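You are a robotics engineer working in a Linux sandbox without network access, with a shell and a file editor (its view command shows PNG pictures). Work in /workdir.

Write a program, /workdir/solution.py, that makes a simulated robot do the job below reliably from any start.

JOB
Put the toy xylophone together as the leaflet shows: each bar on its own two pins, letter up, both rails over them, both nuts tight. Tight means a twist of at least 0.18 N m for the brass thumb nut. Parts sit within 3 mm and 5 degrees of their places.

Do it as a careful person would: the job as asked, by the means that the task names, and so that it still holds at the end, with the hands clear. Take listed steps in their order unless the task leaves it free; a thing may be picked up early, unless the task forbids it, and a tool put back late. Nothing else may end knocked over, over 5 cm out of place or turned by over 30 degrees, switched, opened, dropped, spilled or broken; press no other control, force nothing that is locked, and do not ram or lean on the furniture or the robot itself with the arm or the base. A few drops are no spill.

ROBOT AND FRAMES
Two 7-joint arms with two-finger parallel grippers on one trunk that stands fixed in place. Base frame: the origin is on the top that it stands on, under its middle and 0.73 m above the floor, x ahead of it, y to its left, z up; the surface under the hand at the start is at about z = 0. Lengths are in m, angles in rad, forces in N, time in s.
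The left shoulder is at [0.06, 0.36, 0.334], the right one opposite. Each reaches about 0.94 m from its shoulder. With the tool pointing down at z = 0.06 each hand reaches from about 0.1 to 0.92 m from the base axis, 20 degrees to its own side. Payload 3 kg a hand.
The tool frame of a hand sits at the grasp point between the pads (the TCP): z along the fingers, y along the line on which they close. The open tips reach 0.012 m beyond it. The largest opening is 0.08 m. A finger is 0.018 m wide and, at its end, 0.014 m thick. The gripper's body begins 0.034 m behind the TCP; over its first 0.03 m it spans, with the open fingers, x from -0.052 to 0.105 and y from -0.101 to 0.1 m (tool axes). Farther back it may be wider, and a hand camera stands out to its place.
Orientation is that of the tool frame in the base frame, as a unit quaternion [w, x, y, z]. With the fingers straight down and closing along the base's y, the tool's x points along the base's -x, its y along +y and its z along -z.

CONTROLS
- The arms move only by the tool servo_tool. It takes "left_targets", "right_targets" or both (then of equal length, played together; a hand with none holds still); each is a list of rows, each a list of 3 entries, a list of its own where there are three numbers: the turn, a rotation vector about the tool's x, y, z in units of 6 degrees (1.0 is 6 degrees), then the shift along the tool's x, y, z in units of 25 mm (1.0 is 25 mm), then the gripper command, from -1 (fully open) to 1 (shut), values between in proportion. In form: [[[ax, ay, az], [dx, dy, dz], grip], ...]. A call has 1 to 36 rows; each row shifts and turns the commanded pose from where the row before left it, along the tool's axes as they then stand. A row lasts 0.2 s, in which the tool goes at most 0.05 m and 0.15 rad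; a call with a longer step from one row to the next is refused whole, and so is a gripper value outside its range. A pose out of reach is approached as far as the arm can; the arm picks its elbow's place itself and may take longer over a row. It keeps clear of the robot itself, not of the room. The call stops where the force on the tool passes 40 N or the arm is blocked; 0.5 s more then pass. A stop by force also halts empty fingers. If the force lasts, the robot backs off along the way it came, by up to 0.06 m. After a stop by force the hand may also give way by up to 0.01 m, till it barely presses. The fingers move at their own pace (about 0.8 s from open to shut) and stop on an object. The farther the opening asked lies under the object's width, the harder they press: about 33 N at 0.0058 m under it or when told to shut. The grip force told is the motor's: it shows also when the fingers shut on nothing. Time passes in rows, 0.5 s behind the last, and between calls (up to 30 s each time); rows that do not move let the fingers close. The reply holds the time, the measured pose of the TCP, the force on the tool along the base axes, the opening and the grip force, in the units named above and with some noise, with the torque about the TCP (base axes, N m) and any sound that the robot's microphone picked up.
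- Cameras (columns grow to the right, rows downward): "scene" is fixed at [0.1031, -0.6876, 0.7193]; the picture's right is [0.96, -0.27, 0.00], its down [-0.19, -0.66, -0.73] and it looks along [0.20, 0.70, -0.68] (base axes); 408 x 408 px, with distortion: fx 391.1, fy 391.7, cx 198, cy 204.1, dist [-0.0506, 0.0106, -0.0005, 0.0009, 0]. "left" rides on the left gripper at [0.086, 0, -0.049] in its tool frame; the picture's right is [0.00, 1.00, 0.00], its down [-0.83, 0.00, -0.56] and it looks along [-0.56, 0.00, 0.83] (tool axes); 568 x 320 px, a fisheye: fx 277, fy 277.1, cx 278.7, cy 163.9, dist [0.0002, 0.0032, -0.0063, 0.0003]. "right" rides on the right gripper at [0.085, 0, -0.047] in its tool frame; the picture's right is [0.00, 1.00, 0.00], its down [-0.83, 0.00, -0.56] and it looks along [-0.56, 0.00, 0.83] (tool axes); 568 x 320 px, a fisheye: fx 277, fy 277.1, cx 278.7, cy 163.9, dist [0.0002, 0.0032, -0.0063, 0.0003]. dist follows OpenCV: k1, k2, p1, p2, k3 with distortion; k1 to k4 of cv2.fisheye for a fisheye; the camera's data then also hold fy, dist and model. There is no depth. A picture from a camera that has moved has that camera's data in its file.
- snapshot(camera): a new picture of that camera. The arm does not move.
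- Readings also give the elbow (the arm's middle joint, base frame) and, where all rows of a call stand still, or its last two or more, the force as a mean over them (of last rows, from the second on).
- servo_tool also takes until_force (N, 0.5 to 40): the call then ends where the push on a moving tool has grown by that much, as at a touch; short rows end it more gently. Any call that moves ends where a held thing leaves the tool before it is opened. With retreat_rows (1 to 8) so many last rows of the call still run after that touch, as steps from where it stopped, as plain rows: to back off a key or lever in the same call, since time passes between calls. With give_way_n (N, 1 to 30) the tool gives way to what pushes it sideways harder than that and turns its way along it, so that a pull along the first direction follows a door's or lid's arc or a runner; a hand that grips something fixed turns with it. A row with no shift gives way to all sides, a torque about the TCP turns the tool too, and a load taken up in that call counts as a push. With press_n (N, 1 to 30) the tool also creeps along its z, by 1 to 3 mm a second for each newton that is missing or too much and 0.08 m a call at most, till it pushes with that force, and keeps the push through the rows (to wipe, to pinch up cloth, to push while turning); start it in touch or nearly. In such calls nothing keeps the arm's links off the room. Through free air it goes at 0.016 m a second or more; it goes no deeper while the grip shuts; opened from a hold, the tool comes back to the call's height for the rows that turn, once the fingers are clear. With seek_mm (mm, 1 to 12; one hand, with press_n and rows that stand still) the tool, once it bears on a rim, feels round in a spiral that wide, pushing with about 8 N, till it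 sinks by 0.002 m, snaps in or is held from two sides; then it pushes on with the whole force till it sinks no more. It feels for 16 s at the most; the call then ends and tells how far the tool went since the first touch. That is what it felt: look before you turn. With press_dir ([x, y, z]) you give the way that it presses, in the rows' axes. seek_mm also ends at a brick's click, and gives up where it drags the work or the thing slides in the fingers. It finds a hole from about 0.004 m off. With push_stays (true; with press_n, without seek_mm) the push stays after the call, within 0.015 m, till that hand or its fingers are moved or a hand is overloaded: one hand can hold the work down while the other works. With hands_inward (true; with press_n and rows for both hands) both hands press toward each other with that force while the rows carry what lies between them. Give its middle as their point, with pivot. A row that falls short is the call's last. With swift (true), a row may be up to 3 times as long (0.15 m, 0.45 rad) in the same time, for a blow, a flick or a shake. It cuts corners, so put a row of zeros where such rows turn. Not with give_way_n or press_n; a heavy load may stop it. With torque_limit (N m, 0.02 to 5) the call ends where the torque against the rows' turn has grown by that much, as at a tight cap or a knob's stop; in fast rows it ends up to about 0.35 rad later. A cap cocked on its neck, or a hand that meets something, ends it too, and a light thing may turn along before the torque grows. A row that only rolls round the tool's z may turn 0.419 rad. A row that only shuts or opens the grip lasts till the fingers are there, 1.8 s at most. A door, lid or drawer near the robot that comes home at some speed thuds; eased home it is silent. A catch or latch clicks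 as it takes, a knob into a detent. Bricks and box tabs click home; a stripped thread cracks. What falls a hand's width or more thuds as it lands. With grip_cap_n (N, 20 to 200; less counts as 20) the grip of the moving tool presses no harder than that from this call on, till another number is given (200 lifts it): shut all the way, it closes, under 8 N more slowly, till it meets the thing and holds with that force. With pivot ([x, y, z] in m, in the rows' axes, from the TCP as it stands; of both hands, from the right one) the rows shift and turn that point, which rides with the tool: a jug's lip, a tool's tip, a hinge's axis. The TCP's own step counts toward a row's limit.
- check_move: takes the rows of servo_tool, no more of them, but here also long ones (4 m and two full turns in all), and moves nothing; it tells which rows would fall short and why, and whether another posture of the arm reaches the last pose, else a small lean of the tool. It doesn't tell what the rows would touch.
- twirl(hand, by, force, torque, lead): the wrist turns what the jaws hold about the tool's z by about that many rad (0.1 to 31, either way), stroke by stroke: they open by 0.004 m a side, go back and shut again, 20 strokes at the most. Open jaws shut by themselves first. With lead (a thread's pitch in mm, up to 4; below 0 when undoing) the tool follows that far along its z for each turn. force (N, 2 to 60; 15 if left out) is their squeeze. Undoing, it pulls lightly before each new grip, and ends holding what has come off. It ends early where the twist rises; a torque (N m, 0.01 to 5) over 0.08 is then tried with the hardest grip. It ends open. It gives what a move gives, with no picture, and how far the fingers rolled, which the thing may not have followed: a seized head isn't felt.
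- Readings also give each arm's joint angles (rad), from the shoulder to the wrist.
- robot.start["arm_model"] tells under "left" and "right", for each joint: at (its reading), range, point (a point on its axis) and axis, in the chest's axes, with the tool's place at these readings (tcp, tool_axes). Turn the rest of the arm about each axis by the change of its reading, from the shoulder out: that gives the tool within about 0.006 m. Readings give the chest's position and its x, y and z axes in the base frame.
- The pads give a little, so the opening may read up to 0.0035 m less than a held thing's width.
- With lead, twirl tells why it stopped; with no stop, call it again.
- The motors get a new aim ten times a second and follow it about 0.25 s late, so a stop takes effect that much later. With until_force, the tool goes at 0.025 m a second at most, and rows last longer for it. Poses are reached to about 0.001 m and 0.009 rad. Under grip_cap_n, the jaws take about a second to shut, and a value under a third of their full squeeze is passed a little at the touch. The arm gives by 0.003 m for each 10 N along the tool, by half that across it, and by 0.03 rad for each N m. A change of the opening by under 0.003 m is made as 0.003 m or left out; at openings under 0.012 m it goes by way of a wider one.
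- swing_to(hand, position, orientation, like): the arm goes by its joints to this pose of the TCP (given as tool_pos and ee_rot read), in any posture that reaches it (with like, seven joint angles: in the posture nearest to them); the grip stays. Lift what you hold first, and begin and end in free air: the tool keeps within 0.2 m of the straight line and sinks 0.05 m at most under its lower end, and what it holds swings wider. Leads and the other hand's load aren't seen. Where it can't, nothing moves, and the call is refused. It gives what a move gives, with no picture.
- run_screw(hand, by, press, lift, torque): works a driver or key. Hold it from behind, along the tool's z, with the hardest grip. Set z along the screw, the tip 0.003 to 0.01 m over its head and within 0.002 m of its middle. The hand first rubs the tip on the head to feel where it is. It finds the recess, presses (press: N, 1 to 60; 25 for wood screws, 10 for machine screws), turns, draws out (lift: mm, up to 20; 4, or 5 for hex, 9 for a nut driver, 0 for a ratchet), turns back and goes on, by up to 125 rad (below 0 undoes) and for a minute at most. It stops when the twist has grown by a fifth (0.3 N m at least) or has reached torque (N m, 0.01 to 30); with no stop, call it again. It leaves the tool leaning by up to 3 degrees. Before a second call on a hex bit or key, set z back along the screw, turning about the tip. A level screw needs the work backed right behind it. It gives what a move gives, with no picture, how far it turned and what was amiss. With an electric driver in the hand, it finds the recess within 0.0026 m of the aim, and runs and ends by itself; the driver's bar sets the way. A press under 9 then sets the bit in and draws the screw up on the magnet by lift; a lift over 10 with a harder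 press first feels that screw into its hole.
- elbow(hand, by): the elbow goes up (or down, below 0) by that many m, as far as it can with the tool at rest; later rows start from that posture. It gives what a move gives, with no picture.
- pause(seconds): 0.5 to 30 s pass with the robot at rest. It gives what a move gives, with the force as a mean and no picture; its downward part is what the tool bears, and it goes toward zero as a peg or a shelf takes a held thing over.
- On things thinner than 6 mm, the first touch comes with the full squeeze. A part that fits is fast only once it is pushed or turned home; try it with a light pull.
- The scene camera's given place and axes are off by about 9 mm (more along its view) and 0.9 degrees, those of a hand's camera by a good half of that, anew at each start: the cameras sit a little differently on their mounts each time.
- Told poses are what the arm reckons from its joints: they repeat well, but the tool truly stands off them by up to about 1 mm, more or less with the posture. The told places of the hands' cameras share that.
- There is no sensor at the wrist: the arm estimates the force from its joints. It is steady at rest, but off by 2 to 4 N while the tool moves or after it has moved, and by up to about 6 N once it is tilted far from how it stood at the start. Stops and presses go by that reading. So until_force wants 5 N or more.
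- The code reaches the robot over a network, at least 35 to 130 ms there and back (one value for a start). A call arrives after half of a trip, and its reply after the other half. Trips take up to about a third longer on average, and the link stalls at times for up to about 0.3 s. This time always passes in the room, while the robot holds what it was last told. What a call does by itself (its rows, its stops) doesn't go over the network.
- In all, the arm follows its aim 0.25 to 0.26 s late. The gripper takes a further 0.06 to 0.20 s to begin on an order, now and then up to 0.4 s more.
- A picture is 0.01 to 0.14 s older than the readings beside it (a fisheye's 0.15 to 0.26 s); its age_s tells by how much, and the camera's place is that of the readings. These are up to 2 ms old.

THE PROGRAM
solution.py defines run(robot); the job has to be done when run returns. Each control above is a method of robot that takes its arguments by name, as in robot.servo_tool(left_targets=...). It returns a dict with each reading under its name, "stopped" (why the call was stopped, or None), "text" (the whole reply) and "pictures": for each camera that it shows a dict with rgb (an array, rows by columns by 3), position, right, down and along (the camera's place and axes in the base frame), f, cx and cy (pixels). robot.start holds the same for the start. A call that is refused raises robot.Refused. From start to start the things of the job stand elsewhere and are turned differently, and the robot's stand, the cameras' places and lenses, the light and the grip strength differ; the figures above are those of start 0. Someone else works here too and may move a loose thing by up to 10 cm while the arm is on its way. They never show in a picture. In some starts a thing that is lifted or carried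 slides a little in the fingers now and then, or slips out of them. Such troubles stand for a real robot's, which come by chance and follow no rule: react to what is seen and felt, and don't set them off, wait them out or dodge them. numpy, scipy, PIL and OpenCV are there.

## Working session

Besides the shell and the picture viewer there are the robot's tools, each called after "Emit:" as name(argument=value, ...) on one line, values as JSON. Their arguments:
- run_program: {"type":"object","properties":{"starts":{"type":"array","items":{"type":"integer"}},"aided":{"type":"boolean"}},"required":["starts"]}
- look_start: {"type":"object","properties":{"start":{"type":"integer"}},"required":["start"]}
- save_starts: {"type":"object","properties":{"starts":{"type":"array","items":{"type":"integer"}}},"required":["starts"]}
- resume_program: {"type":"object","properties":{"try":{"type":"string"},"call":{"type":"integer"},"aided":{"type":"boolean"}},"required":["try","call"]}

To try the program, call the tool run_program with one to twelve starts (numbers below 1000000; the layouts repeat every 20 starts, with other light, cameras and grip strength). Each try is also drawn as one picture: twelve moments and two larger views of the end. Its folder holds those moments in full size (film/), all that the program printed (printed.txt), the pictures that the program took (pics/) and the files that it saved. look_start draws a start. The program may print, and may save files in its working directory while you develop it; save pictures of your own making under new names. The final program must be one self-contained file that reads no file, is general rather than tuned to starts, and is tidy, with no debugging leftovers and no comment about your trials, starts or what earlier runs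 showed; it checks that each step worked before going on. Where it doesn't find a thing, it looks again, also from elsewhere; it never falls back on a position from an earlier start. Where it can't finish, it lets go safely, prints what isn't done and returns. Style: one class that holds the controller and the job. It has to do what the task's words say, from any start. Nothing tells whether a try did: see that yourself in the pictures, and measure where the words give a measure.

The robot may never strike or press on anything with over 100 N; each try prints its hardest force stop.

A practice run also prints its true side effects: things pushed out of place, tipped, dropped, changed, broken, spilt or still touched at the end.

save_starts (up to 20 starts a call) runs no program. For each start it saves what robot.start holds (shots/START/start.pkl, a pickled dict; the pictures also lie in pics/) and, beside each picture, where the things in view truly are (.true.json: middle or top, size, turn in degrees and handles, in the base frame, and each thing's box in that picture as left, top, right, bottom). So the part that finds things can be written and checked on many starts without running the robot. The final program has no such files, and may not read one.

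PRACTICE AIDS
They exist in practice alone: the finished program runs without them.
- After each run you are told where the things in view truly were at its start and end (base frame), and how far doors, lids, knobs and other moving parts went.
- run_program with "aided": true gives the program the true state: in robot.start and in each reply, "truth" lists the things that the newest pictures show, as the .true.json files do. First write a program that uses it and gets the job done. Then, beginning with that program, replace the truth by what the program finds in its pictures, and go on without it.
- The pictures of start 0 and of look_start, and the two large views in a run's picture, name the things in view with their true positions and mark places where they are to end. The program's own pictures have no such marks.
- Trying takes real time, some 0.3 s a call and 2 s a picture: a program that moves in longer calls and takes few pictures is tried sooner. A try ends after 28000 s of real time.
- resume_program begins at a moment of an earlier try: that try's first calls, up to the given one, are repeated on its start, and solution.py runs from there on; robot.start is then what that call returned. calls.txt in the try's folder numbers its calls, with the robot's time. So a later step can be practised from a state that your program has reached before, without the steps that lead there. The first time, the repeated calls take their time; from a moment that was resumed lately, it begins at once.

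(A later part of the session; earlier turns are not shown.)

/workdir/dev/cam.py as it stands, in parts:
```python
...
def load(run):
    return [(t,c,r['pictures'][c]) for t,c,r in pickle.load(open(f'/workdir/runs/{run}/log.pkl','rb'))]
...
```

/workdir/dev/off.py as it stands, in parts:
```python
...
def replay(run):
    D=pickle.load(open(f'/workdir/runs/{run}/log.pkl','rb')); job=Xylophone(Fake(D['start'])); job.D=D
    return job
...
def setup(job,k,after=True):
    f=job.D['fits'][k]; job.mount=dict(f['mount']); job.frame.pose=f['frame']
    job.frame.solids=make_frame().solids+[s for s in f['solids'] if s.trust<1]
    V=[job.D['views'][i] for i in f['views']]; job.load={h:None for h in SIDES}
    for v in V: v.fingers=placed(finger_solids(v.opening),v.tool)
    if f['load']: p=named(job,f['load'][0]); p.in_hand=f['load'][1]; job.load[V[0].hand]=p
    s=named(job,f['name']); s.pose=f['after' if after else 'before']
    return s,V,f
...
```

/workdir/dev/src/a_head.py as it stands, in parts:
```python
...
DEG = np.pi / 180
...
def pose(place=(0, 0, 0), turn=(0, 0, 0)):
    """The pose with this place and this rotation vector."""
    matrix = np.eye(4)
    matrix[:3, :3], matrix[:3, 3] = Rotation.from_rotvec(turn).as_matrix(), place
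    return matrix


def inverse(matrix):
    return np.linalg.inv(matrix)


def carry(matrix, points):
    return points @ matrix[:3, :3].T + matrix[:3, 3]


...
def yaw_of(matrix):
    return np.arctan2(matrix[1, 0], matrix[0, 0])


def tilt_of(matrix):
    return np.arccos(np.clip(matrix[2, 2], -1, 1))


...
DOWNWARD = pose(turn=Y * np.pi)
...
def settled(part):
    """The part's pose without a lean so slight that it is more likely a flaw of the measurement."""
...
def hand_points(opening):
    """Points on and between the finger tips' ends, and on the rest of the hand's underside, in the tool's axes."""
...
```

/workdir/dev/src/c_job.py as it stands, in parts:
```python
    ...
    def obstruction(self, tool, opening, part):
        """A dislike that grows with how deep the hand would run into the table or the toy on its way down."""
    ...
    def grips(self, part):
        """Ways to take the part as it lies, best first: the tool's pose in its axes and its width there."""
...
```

```bash
cd /workdir/dev; cat src/c_job.py
```

```text
    # ------------------------------------------------------------ finding

    def spot(self, subject, view):
        """Searches the view for the subject and takes its rough pose from there; gives the support."""
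        best = Record(support=0.0, merit=0.0, pose=subject.pose)
        for guess in self.search(subject, view):
            subject.pose = guess.pose
            if subject.kind == "nut":
                support = 2 * guess.score
            else:
                support = self.fit(subject, [view], (8, 8, 10, 1, 1, 3), (8, 6, 4, 3, 2))
            if support + 0.5 * guess.score > best.merit:
                best = Record(support=support, merit=support + 0.5 * guess.score, pose=subject.pose)
            if support > 0.75:
                break
        subject.pose = best.pose
        return best.support

    def hand_for(self, place):
        """The hand that is to go there, with the other one out of its way."""
        busy = [hand for hand in SIDES if self.load[hand]]
        hand = busy[0] if busy else "left" if place[1] > 0 else "right"
        self.park(self.other(hand))
        return hand

    def measure(self, part):
        """Finds from three sides how a part lies, in whatever attitude; False if it isn't about there."""
        spot, views = np.array([*part.pose[:2, 3], 0.025]), []
        hand, height = self.hand_for(spot), 0.14 + 0.7 * part.solids[0].half[0]
        for yaw in (90, 0, -90, 180):
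            view = len(views) < 3 and self.look(hand, spot, height, (yaw - 25, yaw + 25), lean=0)
            views += [view] if view else []
        best, enough = Record(support=0.0, pose=part.pose), 0.65 if part.kind == "nut" else 0.5
        for cloud in self.hulls(part, views):
            for guess in [best.pose, *attitudes(part, cloud)]:
                part.pose = guess
                support = self.fit(part, views, (6, 6, 6, 20, 20, 3), (12, 9, 7, 5, 4, 3, 2))
                if support > best.support:
                    best = Record(support=support, pose=part.pose)
            if best.support > 0.75:
                break
        part.pose = best.pose
        if part.kind == "bar":
            self.read_letter(part, views)
        if part.kind == "rail":
            part.pose = min(part.pose, part.pose @ DOWNWARD, key=tilt_of)
        return best.support > enough

    def locate(self, subject):
        """Looks for the subject where it was last seen and then all over the table."""
        spots = [np.array([x, y, 0.02]) for x, y in LOOKOUTS]
        if subject.pose is not None:
            last = np.array([*subject.pose[:2, 3], 0.02])
            spots = [last] + sorted(spots, key=lambda spot: np.linalg.norm(spot - last))
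        for yaws, spot in product(((0, 180), (90, -90)), spots):
            view = self.look(self.hand_for(spot), spot, 0.32, yaws)
            support = self.spot(subject, view) if view else 0
            if support > 0.55 if subject is self.frame else support > 0.2 and self.measure(subject):
                return
        raise Unfinished(f"the {subject.name} is nowhere to be seen")

    def refind(self, part):
        if not self.measure(part):
            self.locate(part)

    def views_round(self, hand):
        """Three views between which only the last joint turns, so that the arm's own errors stay the same."""
        views, middle = [], self.arms[hand].limits[:, 6].mean()
        for roll in middle + np.array([2.1, 0, -2.1]) * np.copysign(1, self.posture(hand)[6] - middle):
            if self.go(hand, np.r_[self.posture(hand)[:6], roll], 0):
                views.append(self.snap(hand))
        return views

    def calibrate(self, hand):
        """Finds how the hand's camera sits on its mount, from views round two places over the frame."""
        self.park(self.other(hand))
        for _ in range(3):
            frame, views = level(self.frame.pose, 0), []
            ends = sorted((carry(frame, np.array([x, 0, 0])) for x in (-0.05, 0.05)), key=lambda end: end[0])
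            if self.travel(hand, [pose(ends[0] + 0.17 * Z, Z * yaw) @ DOWNWARD for yaw in range(6)]) is not None:
                views += self.views_round(hand)
                self.slide(hand, pose(ends[1] + 0.13 * Z, turn_of(self.tool(hand))))
                views += self.views_round(hand)
            self.frame.pose, self.mount[hand] = frame, np.eye(4)
            if len(views) > 3 and self.fit(self.frame, views, (8, 8, 0.1, 0.1, 0.1, 3),
                                           (18, 15, 12, 10, 7, 5, 5, 4, 3, 3), calibrate=True) > 0.6:
                return
            self.mount[hand] = np.eye(4)
            self.locate(self.frame)
        raise Unfinished(f"the {hand} camera's pictures don't agree with the frame")

    def survey(self, parts):
        """Looks over both sides of the table for the parts; those of one name go one to a side."""
        for side in (1, -1) if parts else ():
            spot = np.array([0.35, side * 0.3, 0.02])
            view, names = self.look(self.hand_for(spot), spot, 0.36, (0, 180)), set()
            for part in parts:
                if view and part.pose is None and part.name not in names:
                    if self.spot(part, view) > (0.6 if part.kind == "nut" else 0.75):
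                        names.add(part.name)
                    else:
                        part.pose = None

    def find_leaflet(self):
        spot = np.array([0.44, 0.02, 0.0])
        view = self.look(self.hand_for(spot), spot, 0.33, (0,))
        guesses = self.search(self.leaflet, view) if view else []
        self.leaflet.pose = next((guess.pose for guess in guesses if guess.pose[0, 3] > 0.4), None)

    def follow_frame(self, view):
        """Measures the frame in the view; False if it isn't about where it was."""
        before = self.frame.pose = level(self.frame.pose, 0)
        if self.fit(self.frame, [view], (3, 3, 1, 0.3, 0.3, 1), (12, 8, 5, 3, 3)) > 0.5:
            return True
        self.frame.pose = before
        return False

    def follow(self, part, view, slack=(5, 5, 3, 2, 2, 3)):
        """Measures a part in the view; False if it isn't about where it was."""
        before, slack = part.pose, (0.1, *slack[1:]) if shows_no_holes(part) else slack
        if self.fit(part, [view], slack, (16, 12, 8, 5, 3, 3)) > 0.5:
            return True
        part.pose = before
        return False

    def follow_load(self, hand, view):
        """Measures how the hand holds its load, which may have slid or tipped between the fingers."""
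        part = self.load[hand]
        for tries, tipped in enumerate((0, 0, 10, -10, 20, -20, 30, -30, 45, -45)):
            part.pose = view.tool @ pose(turn=Y * tipped * DEG) @ part.in_hand
            if self.follow(part, view, (0.1 if tries and part.kind != "nut" else 5, 1.5, 2, 1, 4, 1)):
                part.in_hand = inverse(view.tool) @ part.pose
                return True
        return False

    # ------------------------------------------------------------ taking and setting down

    def obstruction(self, tool, opening, part):
        """A dislike that grows with how deep the hand would run into the table or the toy on its way down."""
        depth, solids = 0.0, self.others(part)
        for points, margin, floor in zip(hand_points(opening), (0, 4 * MM), (0, 12 * MM)):
            points = carry(tool, points)
            entry = ray_entries(tool[:3, 3] + 20 * Z, points, grown(solids, margin)).min()
            depth = max(depth, 20 * (1 - entry), floor - points[:, 2].min())
        return 4 * (depth > 1.5 * MM) + depth / (3 * MM)

    def grips(self, part):
        """Ways to take the part as it lies, best first: the tool's pose in its axes and its width there."""
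        ways = nut_grips(part) if part.kind == "nut" else side_grips(part)
        grips = [Record(pose=grip @ turn, width=width, dislike=dislike)
                 for grip, width, dislike in ways for turn in (AS_IT_IS, HALF_TURN)]
        release = raised(self.frame.pose @ part.seat, part.drop)
        for grip in grips:
            tool = part.pose @ grip.pose
            grip.dislike += self.obstruction(tool, grip.width + 14 * MM, part)
            grip.dislike += max(0, PEG_TOP * MM - carry(tool, hand_points(0)[1])[:, 2].min()) / (20 * MM)
            if part.kind == "bar" and tilt_of(DOWNWARD @ grip.pose) < 1 * DEG:
                grip.dislike += 0.5 * self.obstruction(release @ grip.pose, grip.width + 7 * MM, part)
            grip.dislike += 0.2 * max(0, -grip.pose[2, 0])      # to stand it up, the camera would have to dip
            for miss in inverse(tool) @ np.reshape(part.misses, (-1, 4, 4)):
                grip.dislike += 2 * np.exp(-np.sum((miss[:3, 3] / 0.015) ** 2) - (angle_of(miss) / 0.3) ** 2)
        return sorted(grips, key=lambda grip: grip.dislike)

    def reach_for(self, part):
        """Brings a hand over the part, the nearer one if it can; gives the hand and its grip."""
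        part.pose = settled(part)
        near, grips = self.hand_for(part.pose[:3, 3]), self.grips(part)
        depth = HOVER - (part.pose @ grips[0].pose)[2, 3]
        goals = [raised(part.pose @ grip.pose, depth) for grip in grips]
        for hand in (near, self.other(near)):
            self.park(self.other(hand))
            index = self.travel(hand, goals, depth, [grip.dislike for grip in grips])
            if index is not None:
                return hand, grips[index]
        raise Unfinished(f"the {part.name} is out of reach")

    def straddle(self, hand, part, grip):
        """Lowers the open fingers round the part, watching it; False if it has moved or they can't get there."""
        self.set_jaws(hand, grip.width + 14 * MM)
        for gap in (0.035, 0.0):
            view = self.snap(hand)
            if not self.follow(part, view):
                return False
            part.pose = settled(part)
            goal = part.pose @ grip.pose @ pose(-gap * Z)
            self.slide(hand, goal, **({"step": 0.012} if gap else GENTLY))
            short = np.linalg.norm(self.tool(hand)[:3, 3] - goal[:3, 3])
            if short > (5 if part.kind == "rail" else 3) * MM:
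                part.misses.append(part.pose @ grip.pose)
                self.fell_short.append(self.posture(hand))
                return False
        if self.tool(hand)[2, 3] > goal[2, 3] + 1 * MM:     # the tips bear on something and couldn't close freely
            self.slide(hand, raised(self.tool(hand), 1.5 * MM))
        if part.kind == "bar" and abs(part.pose[2, 2]) > 0.7:
            self.read_letter(part, [view])
        return True

    def way_off_foot(self, hand, part):
        """The shift that takes the part's nearest end clear of the arm's foot, which could catch it."""
        ends = carry(part.pose, np.outer([-1, 1], X) * part.solids[0].half)
        away = min((ends - self.arms[hand].points[0]) * [1, 1, 0], key=np.linalg.norm)
        return unit(away) * max(0, 0.108 - np.linalg.norm(away))

    def pick(self, part):
        """Takes a part from above by its sides; gives the hand that holds it, or None."""
        hand, grip = self.reach_for(part)
        if self.straddle(hand, part, grip):
            away = self.way_off_foot(hand, part)
            if part.home is None:
                part.home = pose(away) @ level(part.pose, lowest_point(placed(part.solids[:2], part.pose)))
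            self.load[hand], part.in_hand, part.width = part, inverse(grip.pose), grip.width
            self.set_jaws(hand, 0)
            if not self.holds(hand):
                part.misses.append(self.tool(hand))
            elif away.any():
                self.slide(hand, pose(away + 7 * MM * Z) @ self.tool(hand), **GENTLY)
        if self.holds(hand):
            self.rise(hand)
        if self.holds(hand):
            self.follow_load(hand, self.snap(hand))
            return hand
        self.let_go(hand)
        return None

    def let_go(self, hand):
        part, self.load[hand] = self.load[hand], None
        if part:
            part.pose = self.tool(hand) @ part.in_hand
            self.set_jaws(hand, part.width + 7 * MM)
        self.rise(hand)

    def clearings(self, hand, part):
        """Level poses on the barest patches of the mat with room for the part and the hand, best first."""
        room = [solid("box", "mat", [0, 0, 0], [max(130, 2 * part.solids[0].half[0] / MM + 30), 80, 0])]
        spot = np.array([0.33, SIDES[hand] * 0.06, 0.0])
        view, found = self.look(hand, spot, 0.3, (0, 180)), []
        points, shown = self.map_of(thing("mat", "mat", room, {"mat"}, 0), view or self.snap(hand))
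        for yaw in np.arange(0, 180, 30) * DEG:
            bare = cv2.filter2D(shown, -1, footprint(room, yaw).clip(0), borderType=cv2.BORDER_CONSTANT)
            bare = ndimage.gaussian_filter(bare, 6) + bare - 0.5 * np.linalg.norm(points - spot, axis=-1)
            for _ in range(3):
                at = np.unravel_index(bare.argmax(), bare.shape)
                found.append(Record(score=bare[at], pose=pose(points[at], Z * yaw)))
                bare[np.linalg.norm(points - points[at], axis=-1) < 0.05] = -1
        for place in found:
            grips = [raised(place.pose @ turn, 4.5 * MM) @ top_grip(part) for turn in (AS_IT_IS, HALF_TURN)]
            place.score -= min(self.obstruction(grip, 0.04, part) for grip in grips) > 1
        return [place.pose for place in sorted(found, key=lambda place: -place.score)]

    def lower(self, hand, places):
        """Lowers the load onto one of the places, as near to upright as it can be; False if none is reached."""
        part, ways = self.load[hand], []
        lean = unit(np.cross(part.in_hand[:3, 2], -Z)) * np.arccos(np.clip(-part.in_hand[2, 2], -1, 1))
        angle = np.linalg.norm(lean)
        for (rank, place), turn, share in product(enumerate(places), (AS_IT_IS, HALF_TURN),
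                                                  np.linspace(1, 0, int(angle / (3 * DEG)) + 1)):
            lying = turn @ DOWNWARD @ pose(turn=share * lean) @ pose(turn=turn_of(part.in_hand))
            goal = raised(place @ lying, -lowest_point(placed(part.solids[:2], lying))) @ inverse(part.in_hand)
            blocked = self.obstruction(raised(goal, 2.5 * MM), part.width + 8 * MM, part)
            ways.append(Record(goal=goal, dislike=0.15 * rank + 3 * (1 - share) * angle + blocked))
        ways = sorted(ways, key=lambda way: way.dislike)[:16]
        depth = max(HOVER - ways[0].goal[2, 3], CLEAR + 0.01)
        index = self.travel(hand, [raised(way.goal, depth) for way in ways], depth, [way.dislike for way in ways])
        if index is None or not self.holds(hand):
            return False
        if self.slide(hand, raised(ways[index].goal, 0.015), step=0.012):
            self.slide(hand, raised(ways[index].goal, -1 * MM), step=0.002, until_force=6)
        lying = self.tool(hand) @ part.in_hand
        if part.kind != "nut" and abs(lying[2, 1]) > 0.7:       # on its edge: a finger tips it onto its back
            self.set_jaws(hand, part.width + 7 * MM)
            over = 2 * MM * Z - 16 * MM * unit(lying[:3, 2] * [1, 1, 0])
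            self.slide(hand, pose(over) @ self.tool(hand), step=0.002, until_force=8)
        return True

    def set_down(self, hand):
        """Puts a bar or rail back where it came from, or else the load on a bare patch of the mat."""
        part, down = self.load[hand], False
        for homeward in (True, False, False, True):
            if self.holds(hand) and not down and not (homeward and part.kind == "nut"):
                places = [part.home] if homeward else self.clearings(hand, part)
                down = self.holds(hand) and self.lower(hand, places)
        if self.holds(hand) and not down:
            self.slide(hand, raised(self.tool(hand), TIP - self.tool(hand)[2, 3]), **GENTLY)
        self.let_go(hand)

    def turn_over(self, giver):
        """Passes the upside-down load to the other hand, which takes it by its top; gives the holder."""
        part, taker = self.load[giver], self.other(giver)
        offer = pose([0.34, 0, 0.2], X * SIDES[giver] * np.pi / 2) @ pose(turn=Z * SIDES[giver] * np.pi / 2)
        if self.travel(giver, [offer]) is None or not self.follow_load(giver, self.snap(giver)):
            return giver
        if part.kind == "nut":
            quarter = yaw_of(inverse(part.in_hand)) + np.pi / 2
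            grips = [pose(turn=Z * quarter) @ top_grip(part)]
        else:
            held_at = inverse(part.in_hand)[0, 3]
            grips = [top_grip(part, held_at - np.copysign(0.026, held_at))]
        goals = [part.pose @ grips[0] @ turn for turn in (AS_IT_IS, HALF_TURN)]
        self.set_jaws(taker, part.width + 14 * MM)
        back = pose(-0.14 * Z)
        index = self.travel(taker, [goal @ back for goal in goals])
        if index is None or not self.holds(giver):
            return giver
        goal = goals[index]
        if self.slide(taker, goal @ pose(-0.03 * Z)) and self.slide(taker, goal, **GENTLY):
            self.set_jaws(taker, 0)
            if -5 * MM < self.now[taker + "_opening"] - part.width < 3 * MM:
                self.load[giver], self.load[taker], part.in_hand = None, part, inverse(goal) @ part.pose
                giver, taker = taker, giver
        self.set_jaws(taker, part.width + 14 * MM)
        self.slide(taker, self.tool(taker) @ back)
        self.park(taker)
        return giver
```

```bash
cd /workdir/dev; cat src/d_job.py; cat src/e_run.py
```

```text
    # ------------------------------------------------------------ putting together

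    @staticmethod
    def held_squarely(part, within=12 * DEG):
        """Whether the part can go on its pins as it is held."""
        return tilt_of(DOWNWARD @ part.in_hand) < within and abs(part.in_hand[0, 3]) < 0.06

    def line_up(self, hand, part):
        """Brings the load just over its pins; gives the tool's pose that would seat it, or None."""
        turns = {"bar": (0,), "rail": (0, 180), "nut": range(0, 360, 60)}[part.kind]
        seats = [part.seat @ pose(turn=Z * turn * DEG) for turn in turns]
        goals = [level(self.frame.pose, 0) @ seat @ inverse(part.in_hand) for seat in seats]
        depth = HOVER - goals[0][2, 3]
        index = self.travel(hand, [raised(goal, depth) for goal in goals], depth)
        if index is None:
            return None
        for gap in (15 * MM, 6 * MM, 2.5 * MM):
            view = self.snap(hand)
            if not self.holds(hand):
                return None
            if self.follow_load(hand, view) and not self.held_squarely(part):
                return None
            if not self.follow_frame(view):
                self.locate(self.frame)
                return None
            goal = self.frame.pose @ seats[index] @ inverse(part.in_hand)
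            if not self.slide(hand, raised(goal, part.entry + gap), **GENTLY):
                return None
        return goal

    def thread_on(self, hand, part, seated):
        """Lowers the load over its pins, and feels for a nut's stud; True if it has gone on."""
        self.slide(hand, raised(seated, part.drop), step=0.002, until_force=7)
        low_enough = seated[2, 3] + part.drop + 3 * MM
        if part.kind == "nut" and self.tool(hand)[2, 3] > low_enough and self.holds(hand):
            self.call("servo_tool", **{hand + "_targets": [[[0, 0, 0], [0, 0, 0], 1.0]] * 5}, press_n=6, seek_mm=2)
        return self.tool(hand)[2, 3] < low_enough

    def place(self, hand, part):
        """Leaves the load on its pins; False if it is lost on the way or has to be set down instead."""
        for _ in range(4):
            seated = self.line_up(hand, part)
            gone_on = seated is not None and self.thread_on(hand, part, seated)
            if gone_on or not self.holds(hand):
                self.let_go(hand)
                return gone_on
            if not self.held_squarely(part):
                break
        self.set_down(hand)
        return False

    def is_seated(self, part, above=0.0):
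        """Whether the part was last seen on its pins, right down or up to so much higher.

        Beside its pins a part is off by far more than is allowed for the arms' errors here.
        """
        off = inverse(self.frame.pose @ part.seat) @ part.pose
        half = part.solids[0].half[0] * (part.kind != "nut")
        ends = carry(off, np.outer([-1, 1], X) * half)
        aside, up = np.hypot(np.abs(ends[:, 0]) - half, ends[:, 1]), ends[:, 2]
        return aside.max() < 7 * MM and np.abs(up - up.clip(0, above)).max() < 3.5 * MM and tilt_of(off) < 20 * DEG

    def check_seat(self, part, view):
        """Finds where a part is that should be on its pins in this view."""
        if not self.follow_frame(view):
            self.locate(self.frame)
        last, part.pose = part.pose, self.frame.pose @ part.seat
        if not (self.follow(part, view) and self.is_seated(part, part.drop * part.loose)):
            part.pose = last
            self.refind(part)

    def stroke(self, hand, nut, angle, **feel):
        """Grips a nut on its stud afresh and turns it; False if the fingers don't find it there.

        The hand bears down on it, so that the frame can't turn along. The squeeze is so light that
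        the fingers slip round a tight nut and spare its thread.
        """
        self.set_jaws(hand, nut.width + 12 * MM)
        lacking = angle + 0.6 - self.room_to_roll(hand)
        if lacking > 0:
            self.roll(hand, -lacking, 0.4)
        grip = pose((self.frame.pose @ nut.seat)[:3, 3], Z * (yaw_of(self.tool(hand)) + np.pi)) @ top_grip(nut)
        if not self.slide(hand, grip, **GENTLY):
            return False
        self.set_jaws(hand, 0, squeeze=20)
        if abs(self.now[hand + "_opening"] - nut.width) > 2 * MM:
            return False
        self.slide(hand, raised(self.tool(hand), -2.5 * MM))
        before = self.tool(hand)
        self.roll(hand, angle, min(0.2, angle / 10), **feel)
        nut.turned += (yaw_of(before) - yaw_of(self.tool(hand)) + 0.5) % (2 * np.pi) - 0.5
        return True

    def tighten(self, nut):
        """Screws a nut down its whole thread and on, till two strokes running end on their twist."""
        seat, firm = level(self.frame.pose, 0) @ nut.seat, 0
        hand, depth = self.hand_for(seat[:3, 3]), HOVER - (seat @ top_grip(nut))[2, 3]
        goals = [raised(seat @ pose(turn=Z * turn * DEG) @ top_grip(nut), depth) for turn in (0, 90, 180, 270)]
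        if self.travel(hand, goals, depth) is None:
            raise Unfinished(f"the {nut.name} is out of reach on its stud")
        for _ in range(24 * self.follow_frame(self.snap(hand))):
            free = THREAD - nut.turned
            feel = {"torque_limit": TIGHT} if free < -0.8 else {}
            if firm == 2 or not self.stroke(hand, nut, np.clip(free - 0.4, 0.7, 4.2), **feel):
                break
            firm = firm + 1 if "torque" in (self.now["stopped"] or "") else 0
        nut.loose, nut.pose = firm < 2, self.frame.pose @ nut.seat
        self.set_jaws(hand, nut.width + 12 * MM)
        self.rise(hand)
        self.check_seat(nut, self.snap(hand))

    def mark(self, part, done):
        """Parts that are done count as pieces of the frame."""
        part.done, bare = done, make_frame()
        if done:
            part.on_frame = level(inverse(self.frame.pose) @ part.pose, 0)
            part.on_frame[:3, 3] = part.seat[:3, 3] + (part.on_frame - part.seat)[:3, 3].clip(-MM, MM) * [1, 1, 0]
        self.frame.solids, self.frame.looks = bare.solids, bare.looks
        for piece in (piece for piece in self.parts if piece.done):
            self.frame.solids += placed([s for s in piece.solids if s.kind != "mouth"], piece.on_frame, trust=0.25)
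            self.frame.looks |= piece.looks

    def put_on(self, part):
        """Brings a part to its place, however it lies, and makes it fast if it is a nut."""
        if part.pose is None:
            self.locate(part)
        elif part.loose:
            self.refind(part)
        for _ in range(20):
            if self.is_seated(part) and not part.loose:
                self.mark(part, True)
                return
            if part.kind == "nut" and self.is_seated(part, part.drop):
                self.tighten(part)
                continue
            hand, part.loose, part.turned = self.pick(part), part.kind == "nut", 0.0
            if hand and not self.held_squarely(part, (4 if part.kind == "nut" else 12) * DEG):
                self.set_down(self.turn_over(hand) if part.in_hand[2, 2] > 0.96 else hand)
            elif hand and self.place(hand, part):
                self.check_seat(part, self.snap(hand))
                continue
            self.refind(part)
            if part.kind == "rail":
                self.inspect(self.bars)
        raise Unfinished(f"the {part.name} can't be brought to its place")

    def inspect(self, parts):
        """Looks the frame over and puts back any of these parts that has left its place."""
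        view = None
        for part in parts:
            middle = carry(self.frame.pose, 0.04 * Z)
            view = view or self.look(self.hand_for(middle), middle, 0.17, np.arange(90, 360, 180)
                                     + yaw_of(self.frame.pose) / DEG)
            if view is None:
                raise Unfinished("the frame is out of the hands' sight")
            self.mark(part, False)
            part.pose = self.frame.pose @ part.on_frame
            self.check_seat(part, view)
            view = view if self.is_seated(part) else None
            self.put_on(part)

    def assemble(self):
        self.locate(self.frame)
        for hand in SIDES:
            self.calibrate(hand)
        self.find_leaflet()
        for parts, sought in ((self.bars, self.bars + self.rails), (self.rails, self.rails), (self.nuts, self.nuts)):
            self.survey([part for part in sought if part.pose is None])
            for part in parts:
                self.put_on(part)
            self.inspect(parts)

    def clear_hands(self):
        for hand in SIDES:
            self.set_down(hand)
        for hand in SIDES:
            self.set_jaws(hand, 0.04)
            self.park(hand)


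def run(robot):
    job = Xylophone(robot)
    try:
        job.assemble()
        print("The xylophone is put together.")
    except (Unfinished, robot.Refused) as trouble:
        print(f"Stopped: {trouble}. Not done: {', '.join(part.name for part in job.parts if not part.done)}.")
    job.clear_hands()
```

```bash
cd /workdir/dev; cat t20.py; echo ------; cat t21.py; echo ------; cat t26.py; echo -----; cat off.py; echo ----; cat wrap.py; cat m6.py; cat mk.sh; nproc
```

```text
from off import *
import re
def remeasure(run,ids,name,place,verbose=False):
    job=replay(run); F=job.D['fits']; V=job.D['views']; job.leaflet.pose=job.D['leaflet']
    k=[i for i,f in enumerate(F) if f['views'][0]<ids[0]][-1]; setup(job,k)[0].pose=None; job.frame.pose=F[k]['frame']; job.load={h:None for h in SIDES}
    s=named(job,name); s.pose=pose(place); vs=[V[i] for i in ids]
    it=iter(vs); job.look=lambda *a,**k: next(it); job.hand_for=lambda p: vs[0].hand
    ok=job.measure(s); print(ok,s.pose[:3,3]*1000,tilt_of(s.pose)/DEG); return job,s,vs
def showgrips(job,s,n=6):
    t=time.time(); G=job.grips(s); print(len(G),time.time()-t)
    for g in G[:n]:
        T=s.pose@g.pose; print(round(g.dislike,2),'w',round(g.width*1000,1),'in part',g.pose[:3,3]*1000,'tool tilt',round(180-tilt_of(T)/DEG),'inhand',round(tilt_of(DOWNWARD@g.pose)/DEG),'blocked',job.obstruction(T,g.width+0.014,s))
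if __name__=='__main__':
    for run,ids,name,p in (('029_start12',(41,42,43),'yellow bar',(0.28,0,0.1)),('029_start3',(92,93,94),'green bar',(0.32,0.01,0.1)),('029_start6',(35,36,37),'orange bar',(0.37,-0.08,0.1))):
        job,s,vs=remeasure(run,ids,name,p); showgrips(job,s)
------
from off import *
import re,sys
run,line=sys.argv[1],int(sys.argv[2])
L=open(f'/workdir/runs/{run}/out.txt').read().split('\n')
k=int(re.search(r'fit#(\d+)',[l for l in L[line:] if 'fit#' in l][0]).group(1))
job=replay(run); job.leaflet.pose=job.D['leaflet']; s,V,f=setup(job,k,False)
G=job.grips(s); T=V[0].tool; print('tool',T[:3,3]*1000,yaw_of(T)/DEG,'part',s.pose[:3,3]*1000,'frame',job.frame.pose[:3,3]*1000)
for g in G[:int(sys.argv[3])]:
    T=s.pose@g.pose; print(round(g.dislike,2),'w',round(g.width*1000,1),'in part',g.pose[:3,3]*1000,'yaw',round(yaw_of(T)/DEG),'tilt',round(180-tilt_of(T)/DEG),'blocked',job.obstruction(T,g.width+0.014,s),'studs',[(carry(inverse(T)@job.frame.pose,np.array([0,y,0.069]))*1000).round() for y in (-.035,.035)])
------
from t20 import *
for run,k in (('032_start8',321),('032_start0',243),('030_start1',1403)):
    job=replay(run); job.leaflet.pose=job.D['leaflet']; s,V,f=setup(job,k,False); s.pose=settled(s)
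    for n in range(2):
        t=time.time(); G=job.grips(s)
        for g in G[:3]:
            T=s.pose@g.pose; tips,body=[carry(T,p) for p in hand_points(g.width+0.014)]
            print(round(g.dislike,2),'lean',np.degrees(np.arcsin(T[2,:2])).round(),'inhand',round(tilt_of(DOWNWARD@g.pose)/DEG),'tips',round(tips[:,2].min()*1000,1),'body',round(body[:,2].min()*1000),round(time.time()-t,1))
        s.misses.append(s.pose@G[0].pose)
    print()
-----
import sys,pickle,time,glob; sys.path.insert(0,'/workdir/dev')
import numpy as np
src=''.join(open(f).read() for f in sorted(glob.glob('/workdir/dev/src/[a-d]_*.py')))
exec(compile(src,'sol','exec'))
from mont import mont
np.set_printoptions(precision=2,suppress=True,linewidth=200)
class Fake:
    Refused=RuntimeError
    def __init__(s,start): s.start=start
def old_views(job,L):
    V=[]
    for tag,c,r in L[1:]:
        job.now.update(r['state']); lens=r['pictures'][c]
        V.append(Record(tag=tag,hand=c,lens=lens,told=job.told_camera(lens),tool=job.tool(c),fingers=placed(finger_solids(0.08),job.tool(c))))
    return V
def draw(job,view,subjects,scale=2,reach=2):
    im=cv2.resize(view.lens['rgb'][...,::-1],None,fx=scale,fy=scale,interpolation=cv2.INTER_CUBIC)
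    for s in subjects:
        e=job.edges(s,view,reach)
        if e:
            for u,k,o in zip(e.spots,e.strength,e.offsets):
                cv2.circle(im,tuple(((u+.5)*scale-.5).round().astype(int)),1 if scale>1.6 else 0,(0,255,0) if k>0 and abs(o)<1.2 else (0,0,255),-1)
    return im
def replay(run):
    D=pickle.load(open(f'/workdir/runs/{run}/log.pkl','rb')); job=Xylophone(Fake(D['start'])); job.D=D
    return job
def named(job,name): return [p for p in [job.frame,job.leaflet]+job.bars+job.rails+job.nuts if p.name==name][0]
def setup(job,k,after=True):
    f=job.D['fits'][k]; job.mount=dict(f['mount']); job.frame.pose=f['frame']
    job.frame.solids=make_frame().solids+[s for s in f['solids'] if s.trust<1]
    V=[job.D['views'][i] for i in f['views']]; job.load={h:None for h in SIDES}
    for v in V: v.fingers=placed(finger_solids(v.opening),v.tool)
    if f['load']: p=named(job,f['load'][0]); p.in_hand=f['load'][1]; job.load[V[0].hand]=p
    s=named(job,f['name']); s.pose=f['after' if after else 'before']
    return s,V,f
def show(run,groups,scale=1.5,cols=2,out='/tmp/a.png'):
    job=replay(run); ims=[]
    for g in groups:
        im=None
        for k in np.atleast_1d(g):
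            s,V,f=setup(job,k); v=V[0]
            if im is None: im=cv2.resize(v.lens['rgb'][...,::-1],None,fx=scale,fy=scale,interpolation=cv2.INTER_CUBIC); y=16
            e=job.edges(s,v,2)
            if e:
                for u,kk,o in zip(e.spots,e.strength,e.offsets): cv2.circle(im,tuple(((u+.5)*scale-.5).round().astype(int)),1,(0,255,0) if kk>0 and abs(o)<1.5 else (0,0,255),-1)
            cv2.putText(im,f"#{k} {s.name} {f['support']:.2f}",(4,y),0,0.5,(0,255,255),1); y+=16
        ims.append(im)
    mont(ims,out,cols,1)
----


# ---- dev harness
import pickle as _pk, functools as _ft, traceback as _tb, time as _tm
np.set_printoptions(precision=1,suppress=True,linewidth=220)
_out=None
def log(*a):
    global _out
    if _out is None: _out=open('out.txt','w')
    print(*a,file=_out,flush=True)
def _p(T): return None if T is None else f'{T[:3,3]*1000} r{turn_of(T)/DEG}'
class _Tap:
    def __init__(s,r): s._r=r; s.seen={}; s.handled=set(); s.moves=[]
    def __getattr__(s,k): return getattr(s._r,k)
    def snapshot(s,**a):
        r=s._r.snapshot(**a)
        t=r.get('truth'); t=t.get('things',t) if isinstance(t,dict) else t
        s.truth=t
        for x in t or []:
            if 'centre' not in x: continue
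            n=x['name']; c=np.array(x['centre']); old=s.seen.setdefault(n,[]); twin=2 if ('rail' in n or 'thumb' in n) else 1
            d=[np.linalg.norm(c-o[0]) for o in old]; k=int(np.argmin(d)) if d else None
            if k is None or d[k]>0.03 and len(old)<twin: old.append((c,x.get('yaw',0))); continue
            dy=(x.get('yaw',0)-old[k][1]+90)%180-90
            if twin==1 and (d[k]>0.0035 or abs(dy)>2.5 and 'nut' not in n) and not any(h.split()[0] in n for h in s.handled) and not ('bar' in n and abs(c[2]-0.036)<0.002): log('      MOVED',n,old[k],c.round(3).tolist(),x.get('yaw'),x.get('tilt')); s.moves.append(n.split()[-1]+f' {d[k]*1000:.0f}mm {dy:.0f}deg')
            old[k]=(c,x.get('yaw',0))
        s.handled={p.name for p in s.job.load.values() if p}
        w=getattr(s.job,'watch','nut').split()[0]
        if t: log('      TRUTH',[(x['name'].split()[-1],x['centre'],x['tilt'],x['yaw']) for x in t if w in x['name'] and 'tilt' in x or 'frame' in x['name']])
        return r
class Dev(Xylophone):
    def __init__(s,robot):
        super().__init__(_Tap(robot)); s.robot.job=s; s.swings=[]; s.views=[]; s.fits=[]; s.n=0; s.depth=0; s.truth={}
    def call(s,control,**a):
        if s.now['time']>getattr(s,'cap',2600): s.cap=1e9; raise Unfinished('time cap')
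        s.n+=1; s.robot.handled|={p.name for p in s.load.values() if p}
        try: ok=super().call(control,**a)
        except Exception as e: control=='swing_to' or log('  '*s.depth,'REFUSED',control,str(e)[:200]); raise
        if not ok: log('  '*s.depth,'STOP',control,s.now['stopped'][:110])
        for k in list(s.now):
            if not k.startswith(('left_','right_','chest','pictures','text','arm_model','truth','time','head pan','left joints','right joints','stops so far')) and k!='stopped' and k.startswith('stopped in'): s.now.pop(k)
            elif not k.startswith(('left_','right_','chest','pictures','text','arm_model','truth','time','head pan','left joints','right joints','stops so far')) and k!='stopped': log('  '*s.depth,'NOTE',k,s.now.pop(k))
        return ok
    def snap(s,hand,aim=None):
        v=super().snap(hand,aim); s.n+=1; v.id=len(s.views); v.n=s.n; v.opening=s.now[hand+'_opening']; v.q=s.posture(hand); s.views.append(v); return v
    def fit(s,subject,views,slack,reaches,calibrate=False):
        before=subject.pose; part=s.load[views[0].hand]
        rec=dict(name=subject.name,before=before,views=[v.id for v in views],slack=slack,reaches=reaches,mount=dict(s.mount),frame=s.frame.pose,solids=list(s.frame.solids),load=part and (part.name,part.in_hand))
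        a=super().fit(subject,views,slack,reaches,calibrate); rec.update(after=subject.pose,support=a); s.fits.append(rec)
        if calibrate or a>0.55 or reaches[0]>8: log('  '*s.depth,f'fit#{len(s.fits)-1} v{views[0].id}',subject.name,f'{a:.2f}',_p(subject.pose),'d',_p(inverse(before)@subject.pose), ('mount '+_p(s.mount[views[0].hand])) if calibrate else '')
        return a
    def slide(s,hand,goal,step=0.02,**feel):
        ok=super().slide(hand,goal,step,**feel); t=s.tool(hand)
        log('  '*s.depth,'slide',ok,goal[:3,3]*1000,'err',(t[:3,3]-goal[:3,3])*1000,np.round(turn_of(t@inverse(goal))/DEG,2).tolist(),'F',s.now[hand+'_wrist_force'],'op',s.now[hand+'_opening'],'q',s.posture(hand))
        return ok
    def travel(s,hand,goals,depth=0.0,dislike=None):
        n=s.n; t=_tm.process_time(); i=super().travel(hand,goals,depth,dislike)
        log('  '*s.depth,'travel',hand,i,s.tool(hand)[:3,3]*1000,'q',s.posture(hand),'risk',s.risk(hand,s.posture(hand)[None])[0],'calls',s.n-n,f'cpu {_tm.process_time()-t:.1f}')
        return i
    def swing(s,hand,q,splits=2):
        q0=s.posture(hand); path=np.linspace(q0,q,21); T,P,A=forward(s.arms[hand],path); tl=np.degrees(np.arccos(np.clip(-T[:,2,2],-1,1))); line=np.linspace(T[0,:3,3],T[-1,:3,3],21)
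        ok=super().swing(hand,q,splits); err=np.abs(s.posture(hand)-q).max()
        if ok and np.abs(s.posture(hand)-q0).max()>0:
            room=s.gaps(hand,np.linspace(q0,s.posture(hand),21),CLEAR)[0]; s.swings.append((s.n,hand,q0,q,s.posture(hand),s.load[hand] and s.load[hand].name,room))
            if np.any((room.min(1)<[-0.004,-0.01,0.012,0.005,0])&(room.min(1)<room[:,[0,-1]].min(1)-0.003)): log('  '*s.depth,'NEAR',hand,room.min(1)*1000,s.load[hand] and s.load[hand].name)
        if not ok or err>0.25 or getattr(s,'verbose',0):
            if splits==2: log('  '*s.depth,'swing',int(ok),f'tilt {tl[0]:.0f} {tl.max():.0f} {tl[-1]:.0f} rot {np.linalg.norm(turn_of(inverse(T[0])@T[-1]))/DEG:.0f} z {T[0,2,3]:.2f} {T[:,2,3].min():.2f} {T[-1,2,3]:.2f} dev {np.linalg.norm(T[:,:3,3]-line,axis=1).max():.2f}',q0,q-q0,T[-1,:3,3]*1000,f'err {err:.2f}')
        return ok
    def roll(s,hand,angle,step,**feel):
        y=yaw_of(s.tool(hand)); ok=super().roll(hand,angle,step,**feel)
        if angle>0: log('  '*s.depth,'ROLL',angle,feel,f'went {((y-yaw_of(s.tool(hand)))/DEG+20)%360-20:.0f}',s.tool(hand)[:3,3]*1000,'F',s.now[hand+'_wrist_force'],'grip',s.now[hand+'_grasp_force'],'q',s.posture(hand))
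        return ok
    def save(s):
        _pk.dump(dict(swings=s.swings,leaflet=s.leaflet.pose,views=s.views,fits=s.fits,start=s.robot.start,mount=s.mount),open('log.pkl','wb'))
def _traced(name):
    f=getattr(Xylophone,name)
    def g(s,*a,**k):
        if name in('put_on','pick','measure'): s.watch=a[0].name
        log('  '*s.depth+f'>{name}',*[getattr(x,'name',x if isinstance(x,str) else '') for x in a],f't={s.now["time"]} n={s.n}'); s.depth+=1
        try: r=f(s,*a,**k)
        finally: s.depth-=1
        if r is None or isinstance(r,(bool,str,np.bool_)): log('  '*s.depth+f'<{name}',r)
        return r
    setattr(Dev,name,g)
for _n in 'lower reach_for locate calibrate survey pick place line_up check_seat put_on measure set_down tighten turn_over inspect'.split():
    if hasattr(Xylophone,_n): _traced(_n)
def run(robot):
    job=resumed(robot,RESUME) if 'RESUME' in globals() else Dev(robot)
    try: main(job)
    except Exception: log(_tb.format_exc()); print(_tb.format_exc()[-150:])
    finally: job.save()
    print('done:',[p.name.split()[0] for p in job.bars+job.rails+job.nuts if p.done],'t',job.now['time'],'calls',job.n,'pics',len(job.views),'cpu',round(_tm.process_time()),job.robot.moves[:8])
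import glob as _glob
def resumed(robot,run):
    if isinstance(run,dict): run=run[min(run,key=lambda t:abs(t-robot.start['time']))]
    D=_pk.load(open(_glob.glob(f'/workdir/runs/{run}*/log.pkl')[0],'rb'))
    st={**D['start'],**{k:v for k,v in robot.start.items() if k!='pictures'}}
    class W:
        start=D['start']; Refused=robot.Refused
        def __getattr__(s,k): return getattr(robot,k)
    job=Dev(W()); job.now=st; job.mount=D['mount']; job.D=D
    return job

def restore(job):
    """frame pose and pieces as of the last fit before the resumed moment"""
    vs=job.D['views']; fs=[f for f in job.D['fits'] if f['name']=='frame' and vs[f['views'][0]].lens.get('t',None) is None and vs[f['views'][0]].n<=job.resume_n]
    f=fs[-1]; job.frame.pose=f['after']; job.frame.solids=f['solids']; job.frame.looks=job.frame.looks|{s.stuff for s in f['solids'] if s.trust<1}
    job.leaflet.pose=pose([0.49,0.01,0])
def main(job):
    try: job.assemble()
    except (Unfinished, job.robot.Refused) as e: print('STOPPED',e); log('UNFINISHED',e)
    job.clear_hands()
#!/bin/bash
# usage: mk.sh main_file   (dev build)
cd /workdir/dev; cat src/[a-d]_*.py wrap.py $1 > ../solution.py; python3 -m py_compile ../solution.py
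2
```

```bash
cd /workdir/dev; python3 sum2.py 032_start8 | cut -c1-400; ls /workdir/runs | tail -8; cat ed.py
```

```text
== 032_start8
 LOCATE-frame
47 red: pick placed
86 orange: pick placed
124 yellow: (slip) pick-FAIL M@164(0.98 z21 t0 e1) pick-FAIL M@204(0.98 z21 t0 e1) pick placed
242 green: pick placed
280 teal: pick placed
318 blue: pick placed
356 purple: pick placed
395 pink: pick placed |inspect
487 keeper: pick placed
525 keeper: pick placed |inspect
585 thumb: M@620(0.93 z17 t0 e1) pick-FAIL M-FAIL@638( z17 t0 e539) LOCATE-thumb M@676(0.95 z17 t0 e0) pick placed tighten
767 thumb: M@802(0.92 z11 t45 e2) pick-FAIL M@850(0.91 z11 t45 e2) pick-FAIL M-FAIL@898(0.62 z11 t45 e4) LOCATE-thumb M@937(0.94 z11 t45 e2) pick-FAIL M@986(0.67 z11 t45 e2) pick-FAIL M@1034(0.92 z11 t45 e2) pick-FAIL M@1082(0.91 z11 t45 e2) pick-FAIL M-FAIL@1130(0.63 z11 t45 e2) LOCATE-thumb M@1169(0.92 z11 t45 e2) pick-FAIL M-FAIL@1212(0.52 z11 t45 e3) LOCATE-thumb M@1251(0.91 z11 t45 e2) pick S
030_start12
030_start3
030_start6
031_start1
032_start0
032_start1
032_start12
032_start8
A,B,C,D,E=['/workdir/dev/src/'+n for n in ('a_head.py','b_job.py','c_job.py','d_job.py','e_run.py')]
def sub(f,a,b):
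    s=open(f).read(); assert s.count(a)==1,(f,a,s.count(a)); open(f,'w').write(s.replace(a,b))
def method(f,name,text):
    """replace a whole method"""
    import re
    s=open(f).read(); a=s.index(f'    def {name}('); m=re.search(r'\n\n(    (def |@|# ---)|\n|$)',s[a:]); b=a+m.start()+1 if m else len(s)
    open(f,'w').write(s[:a]+text.lstrip('\n')+s[b:])
```

```bash
cd /workdir/dev; cat > t27.py <<'E'
from t20 import *
for run,k in (('032_start8',321),('030_start1',1403)):
    job=replay(run); job.leaflet.pose=job.D['leaflet']; s,V,f=setup(job,k,False); s.pose=settled(s)
    print('leaflet',job.leaflet.pose[:3,3]*1000,yaw_of(job.leaflet.pose)/DEG,'nut',s.pose[:3,3]*1000,'in leaflet',carry(inverse(job.leaflet.pose),s.pose[:3,3])*1000,'up',s.pose[:3,2])
    for lf in (job.leaflet.pose,None):
        job.leaflet.pose=lf; G=job.grips(s)
        for g in G[:4]:
            T=s.pose@g.pose; tips,body=[carry(T,p) for p in hand_points(g.width+0.014)]
            print(round(g.dislike,2),'yaw',round(yaw_of(T)/DEG),'lean',np.degrees(np.arcsin(T[2,:2])).round(),'inhand',round(tilt_of(DOWNWARD@g.pose)/DEG),'tips',round(tips[:,2].min()*1000,1),'body',round(body[:,2].min()*1000),'obst',job.obstruction(T,g.width+.014,s))
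        print()
E
python3 t27.py; grep -n "leaflet" /workdir/runs/032_start8/*.txt | head -5 | cut -c1-400; ls /workdir/runs/032_start8 /workdir/runs/032_start8/film; python3 - <<'E'
import json,glob
for f in sorted(glob.glob('/workdir/shots/8/pics/*.true.json'))[:1]:
    t=json.load(open(f)); t=t.get('things',t) if isinstance(t,dict) else t
    for x in t: print(x)
E
```

```text
leaflet [507.5  -0.    0. ] 0.0 nut [ 502.93 -242.85    9.86] in leaflet [  -4.57 -242.85    9.86] up [0.58 0.4  0.71]
16.16 yaw -160 lean [-12. -17.] inhand 55 tips -3.7 body 16 obst 14.123199542457032
17.17 yaw -153 lean [-11.  -8.] inhand 55 tips 1.1 body 26 obst 15.876350911813235
18.75 yaw -146 lean [-10.   0.] inhand 55 tips 6.0 body 32 obst 17.63140912421364
20.05 yaw -161 lean [ -7. -17.] inhand 50 tips -3.0 body 19 obst 18.26951098732439

0.53 yaw -146 lean [25.  0.] inhand 20 tips 4.1 body 28 obst 0.0
0.54 yaw -146 lean [20.  0.] inhand 25 tips 4.7 body 29 obst 0.0
0.61 yaw 34 lean [-10.  -0.] inhand 35 tips 6.0 body 32 obst 0.0
0.62 yaw -146 lean [15.  0.] inhand 30 tips 5.3 body 31 obst 0.0

leaflet [475.  -22.5   0. ] 0.0 nut [381.39 -24.45  13.36] in leaflet [-93.61  -1.95  13.36] up [-0.87  0.5  -0.  ]
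1.86 yaw -29 lean [ 5. 12.] inhand 85 tips 1.2 body 26 obst 0.0
6.83 yaw 150 lean [10.  0.] inhand 100 tips 7.3 body 33 obst 5.084833030143469
7.07 yaw -30 lean [-5. -0.] inhand 95 tips 8.1 body 34 obst 5.2113123085311095
7.15 yaw -30 lean [ 0. 12.] inhand 90 tips 2.0 body 26 obst 5.267244198356702

1.86 yaw -29 lean [ 5. 12.] inhand 85 tips 1.2 body 26 obst 0.0
1.88 yaw -30 lean [ 0. 12.] inhand 90 tips 2.0 body 26 obst 0.0
1.95 yaw -30 lean [-10.  -0.] inhand 100 tips 7.3 body 33 obst 0.0
1.98 yaw -31 lean [-5. 12.] inhand 95 tips 1.2 body 26 obst 0.0

/workdir/runs/032_start8:
calls.txt
film
film.png
log.pkl
out.txt
pics
printed.txt
solution.py

/workdir/runs/032_start8/film:
00_0s.png
01_56s.png
02_112s.png
03_177s.png
04_288s.png
05_453s.png
06_741s.png
07_913s.png
08_1126s.png
09_1388s.png
10_1712s.png
11_2059s.png
{'name': 'xylophone frame', 'centre': [0.275, 0.002, 0.035], 'size': [0.313, 0.16, 0.069], 'yaw': -93.0, 'tilt': 0, 'foot_top_z': [0.0, 0.069], 'box': [61, -147, 322, -66]}
{'name': 'blue tone bar', 'centre': [0.292, 0.225, 0.021], 'size': [0.024, 0.115, 0.009], 'yaw': -90.0, 'tilt': 0, 'foot_top_z': [0.016, 0.025], 'box': [354, -142, 393, -115]}
{'name': 'red tone bar', 'centre': [0.292, 0.275, 0.021], 'size': [0.024, 0.151, 0.009], 'yaw': -90.0, 'tilt': 0, 'foot_top_z': [0.016, 0.025], 'box': [384, -136, 440, -91]}
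{'name': 'pink tone bar', 'centre': [0.292, 0.325, 0.021], 'size': [0.024, 0.101, 0.009], 'yaw': -90.0, 'tilt': 0, 'foot_top_z': [0.016, 0.025], 'box': [424, -125, 464, -96]}
{'name': 'yellow tone bar', 'centre': [0.292, 0.375, 0.021], 'size': [0.024, 0.137, 0.009], 'yaw': -90.0, 'tilt': 0, 'foot_top_z': [0.016, 0.025], 'box': [445, -117, 501, -68]}
{'name': 'keeper rail', 'centre': [0.35, 0.425, 0.021], 'size': [0.31, 0.016, 0.009], 'yaw': 0.0, 'tilt': 0, 'foot_top_z': [0.016, 0.025], 'box': [427, -124, 563, 48]}
{'name': 'green tone bar', 'centre': [0.293, -0.222, 0.021], 'size': [0.024, 0.13, 0.009], 'yaw': -91.0, 'tilt': 0, 'foot_top_z': [0.016, 0.025], 'box': [21, -99, 74, -46]}
{'name': 'purple tone bar', 'centre': [0.291, -0.272, 0.021], 'size': [0.024, 0.108, 0.009], 'yaw': -91.0, 'tilt': 0, 'foot_top_z': [0.016, 0.025], 'box': [22, -79, 44, -54]}
{'name': 'orange tone bar', 'centre': [0.29, -0.322, 0.021], 'size': [0.024, 0.144, 0.009], 'yaw': -91.0, 'tilt': 0, 'foot_top_z': [0.016, 0.025]}
{'name': 'teal tone bar', 'centre': [0.289, -0.372, 0.021], 'size': [0.024, 0.122, 0.009], 'yaw': -91.0, 'tilt': 0, 'foot_top_z': [0.016, 0.025]}
{'name': 'keeper rail', 'centre': [0.345, -0.423, 0.021], 'size': [0.31, 0.016, 0.009], 'yaw': -1.0, 'tilt': 0, 'foot_top_z': [0.016, 0.025], 'box': [-21, 19, 0, 56]}
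{'name': 'brass thumb nut', 'centre': [0.479, 0.311, 0.017], 'size': [0.026, 0.026, 0.018], 'yaw': -45.0, 'tilt': 0, 'foot_top_z': [0.008, 0.026], 'box': [420, -33, 450, -5]}
{'name': 'brass thumb nut', 'centre': [0.504, -0.244, 0.011], 'size': [0.026, 0.026, 0.018], 'yaw': 160.0, 'tilt': 45, 'foot_top_z': [-0.008, 0.03], 'box': [36, 14, 58, 40]}
{'name': 'xylophone leaflet', 'centre': [0.604, 0.001, 0.133], 'size': [0.42, 0.193, 0.265], 'yaw': -90.0, 'tilt': 0, 'foot_top_z': [0.0, 0.265], 'box': [-25, -1, 436, 253]}
{'name': 'pale parts board', 'centre': [0.343, -0.323, 0.01], 'size': [0.25, 0.29, 0.019], 'yaw': -91.0, 'tilt': 0, 'foot_top_z': [0.0, 0.019], 'box': [-19, -123, 130, 51]}
```

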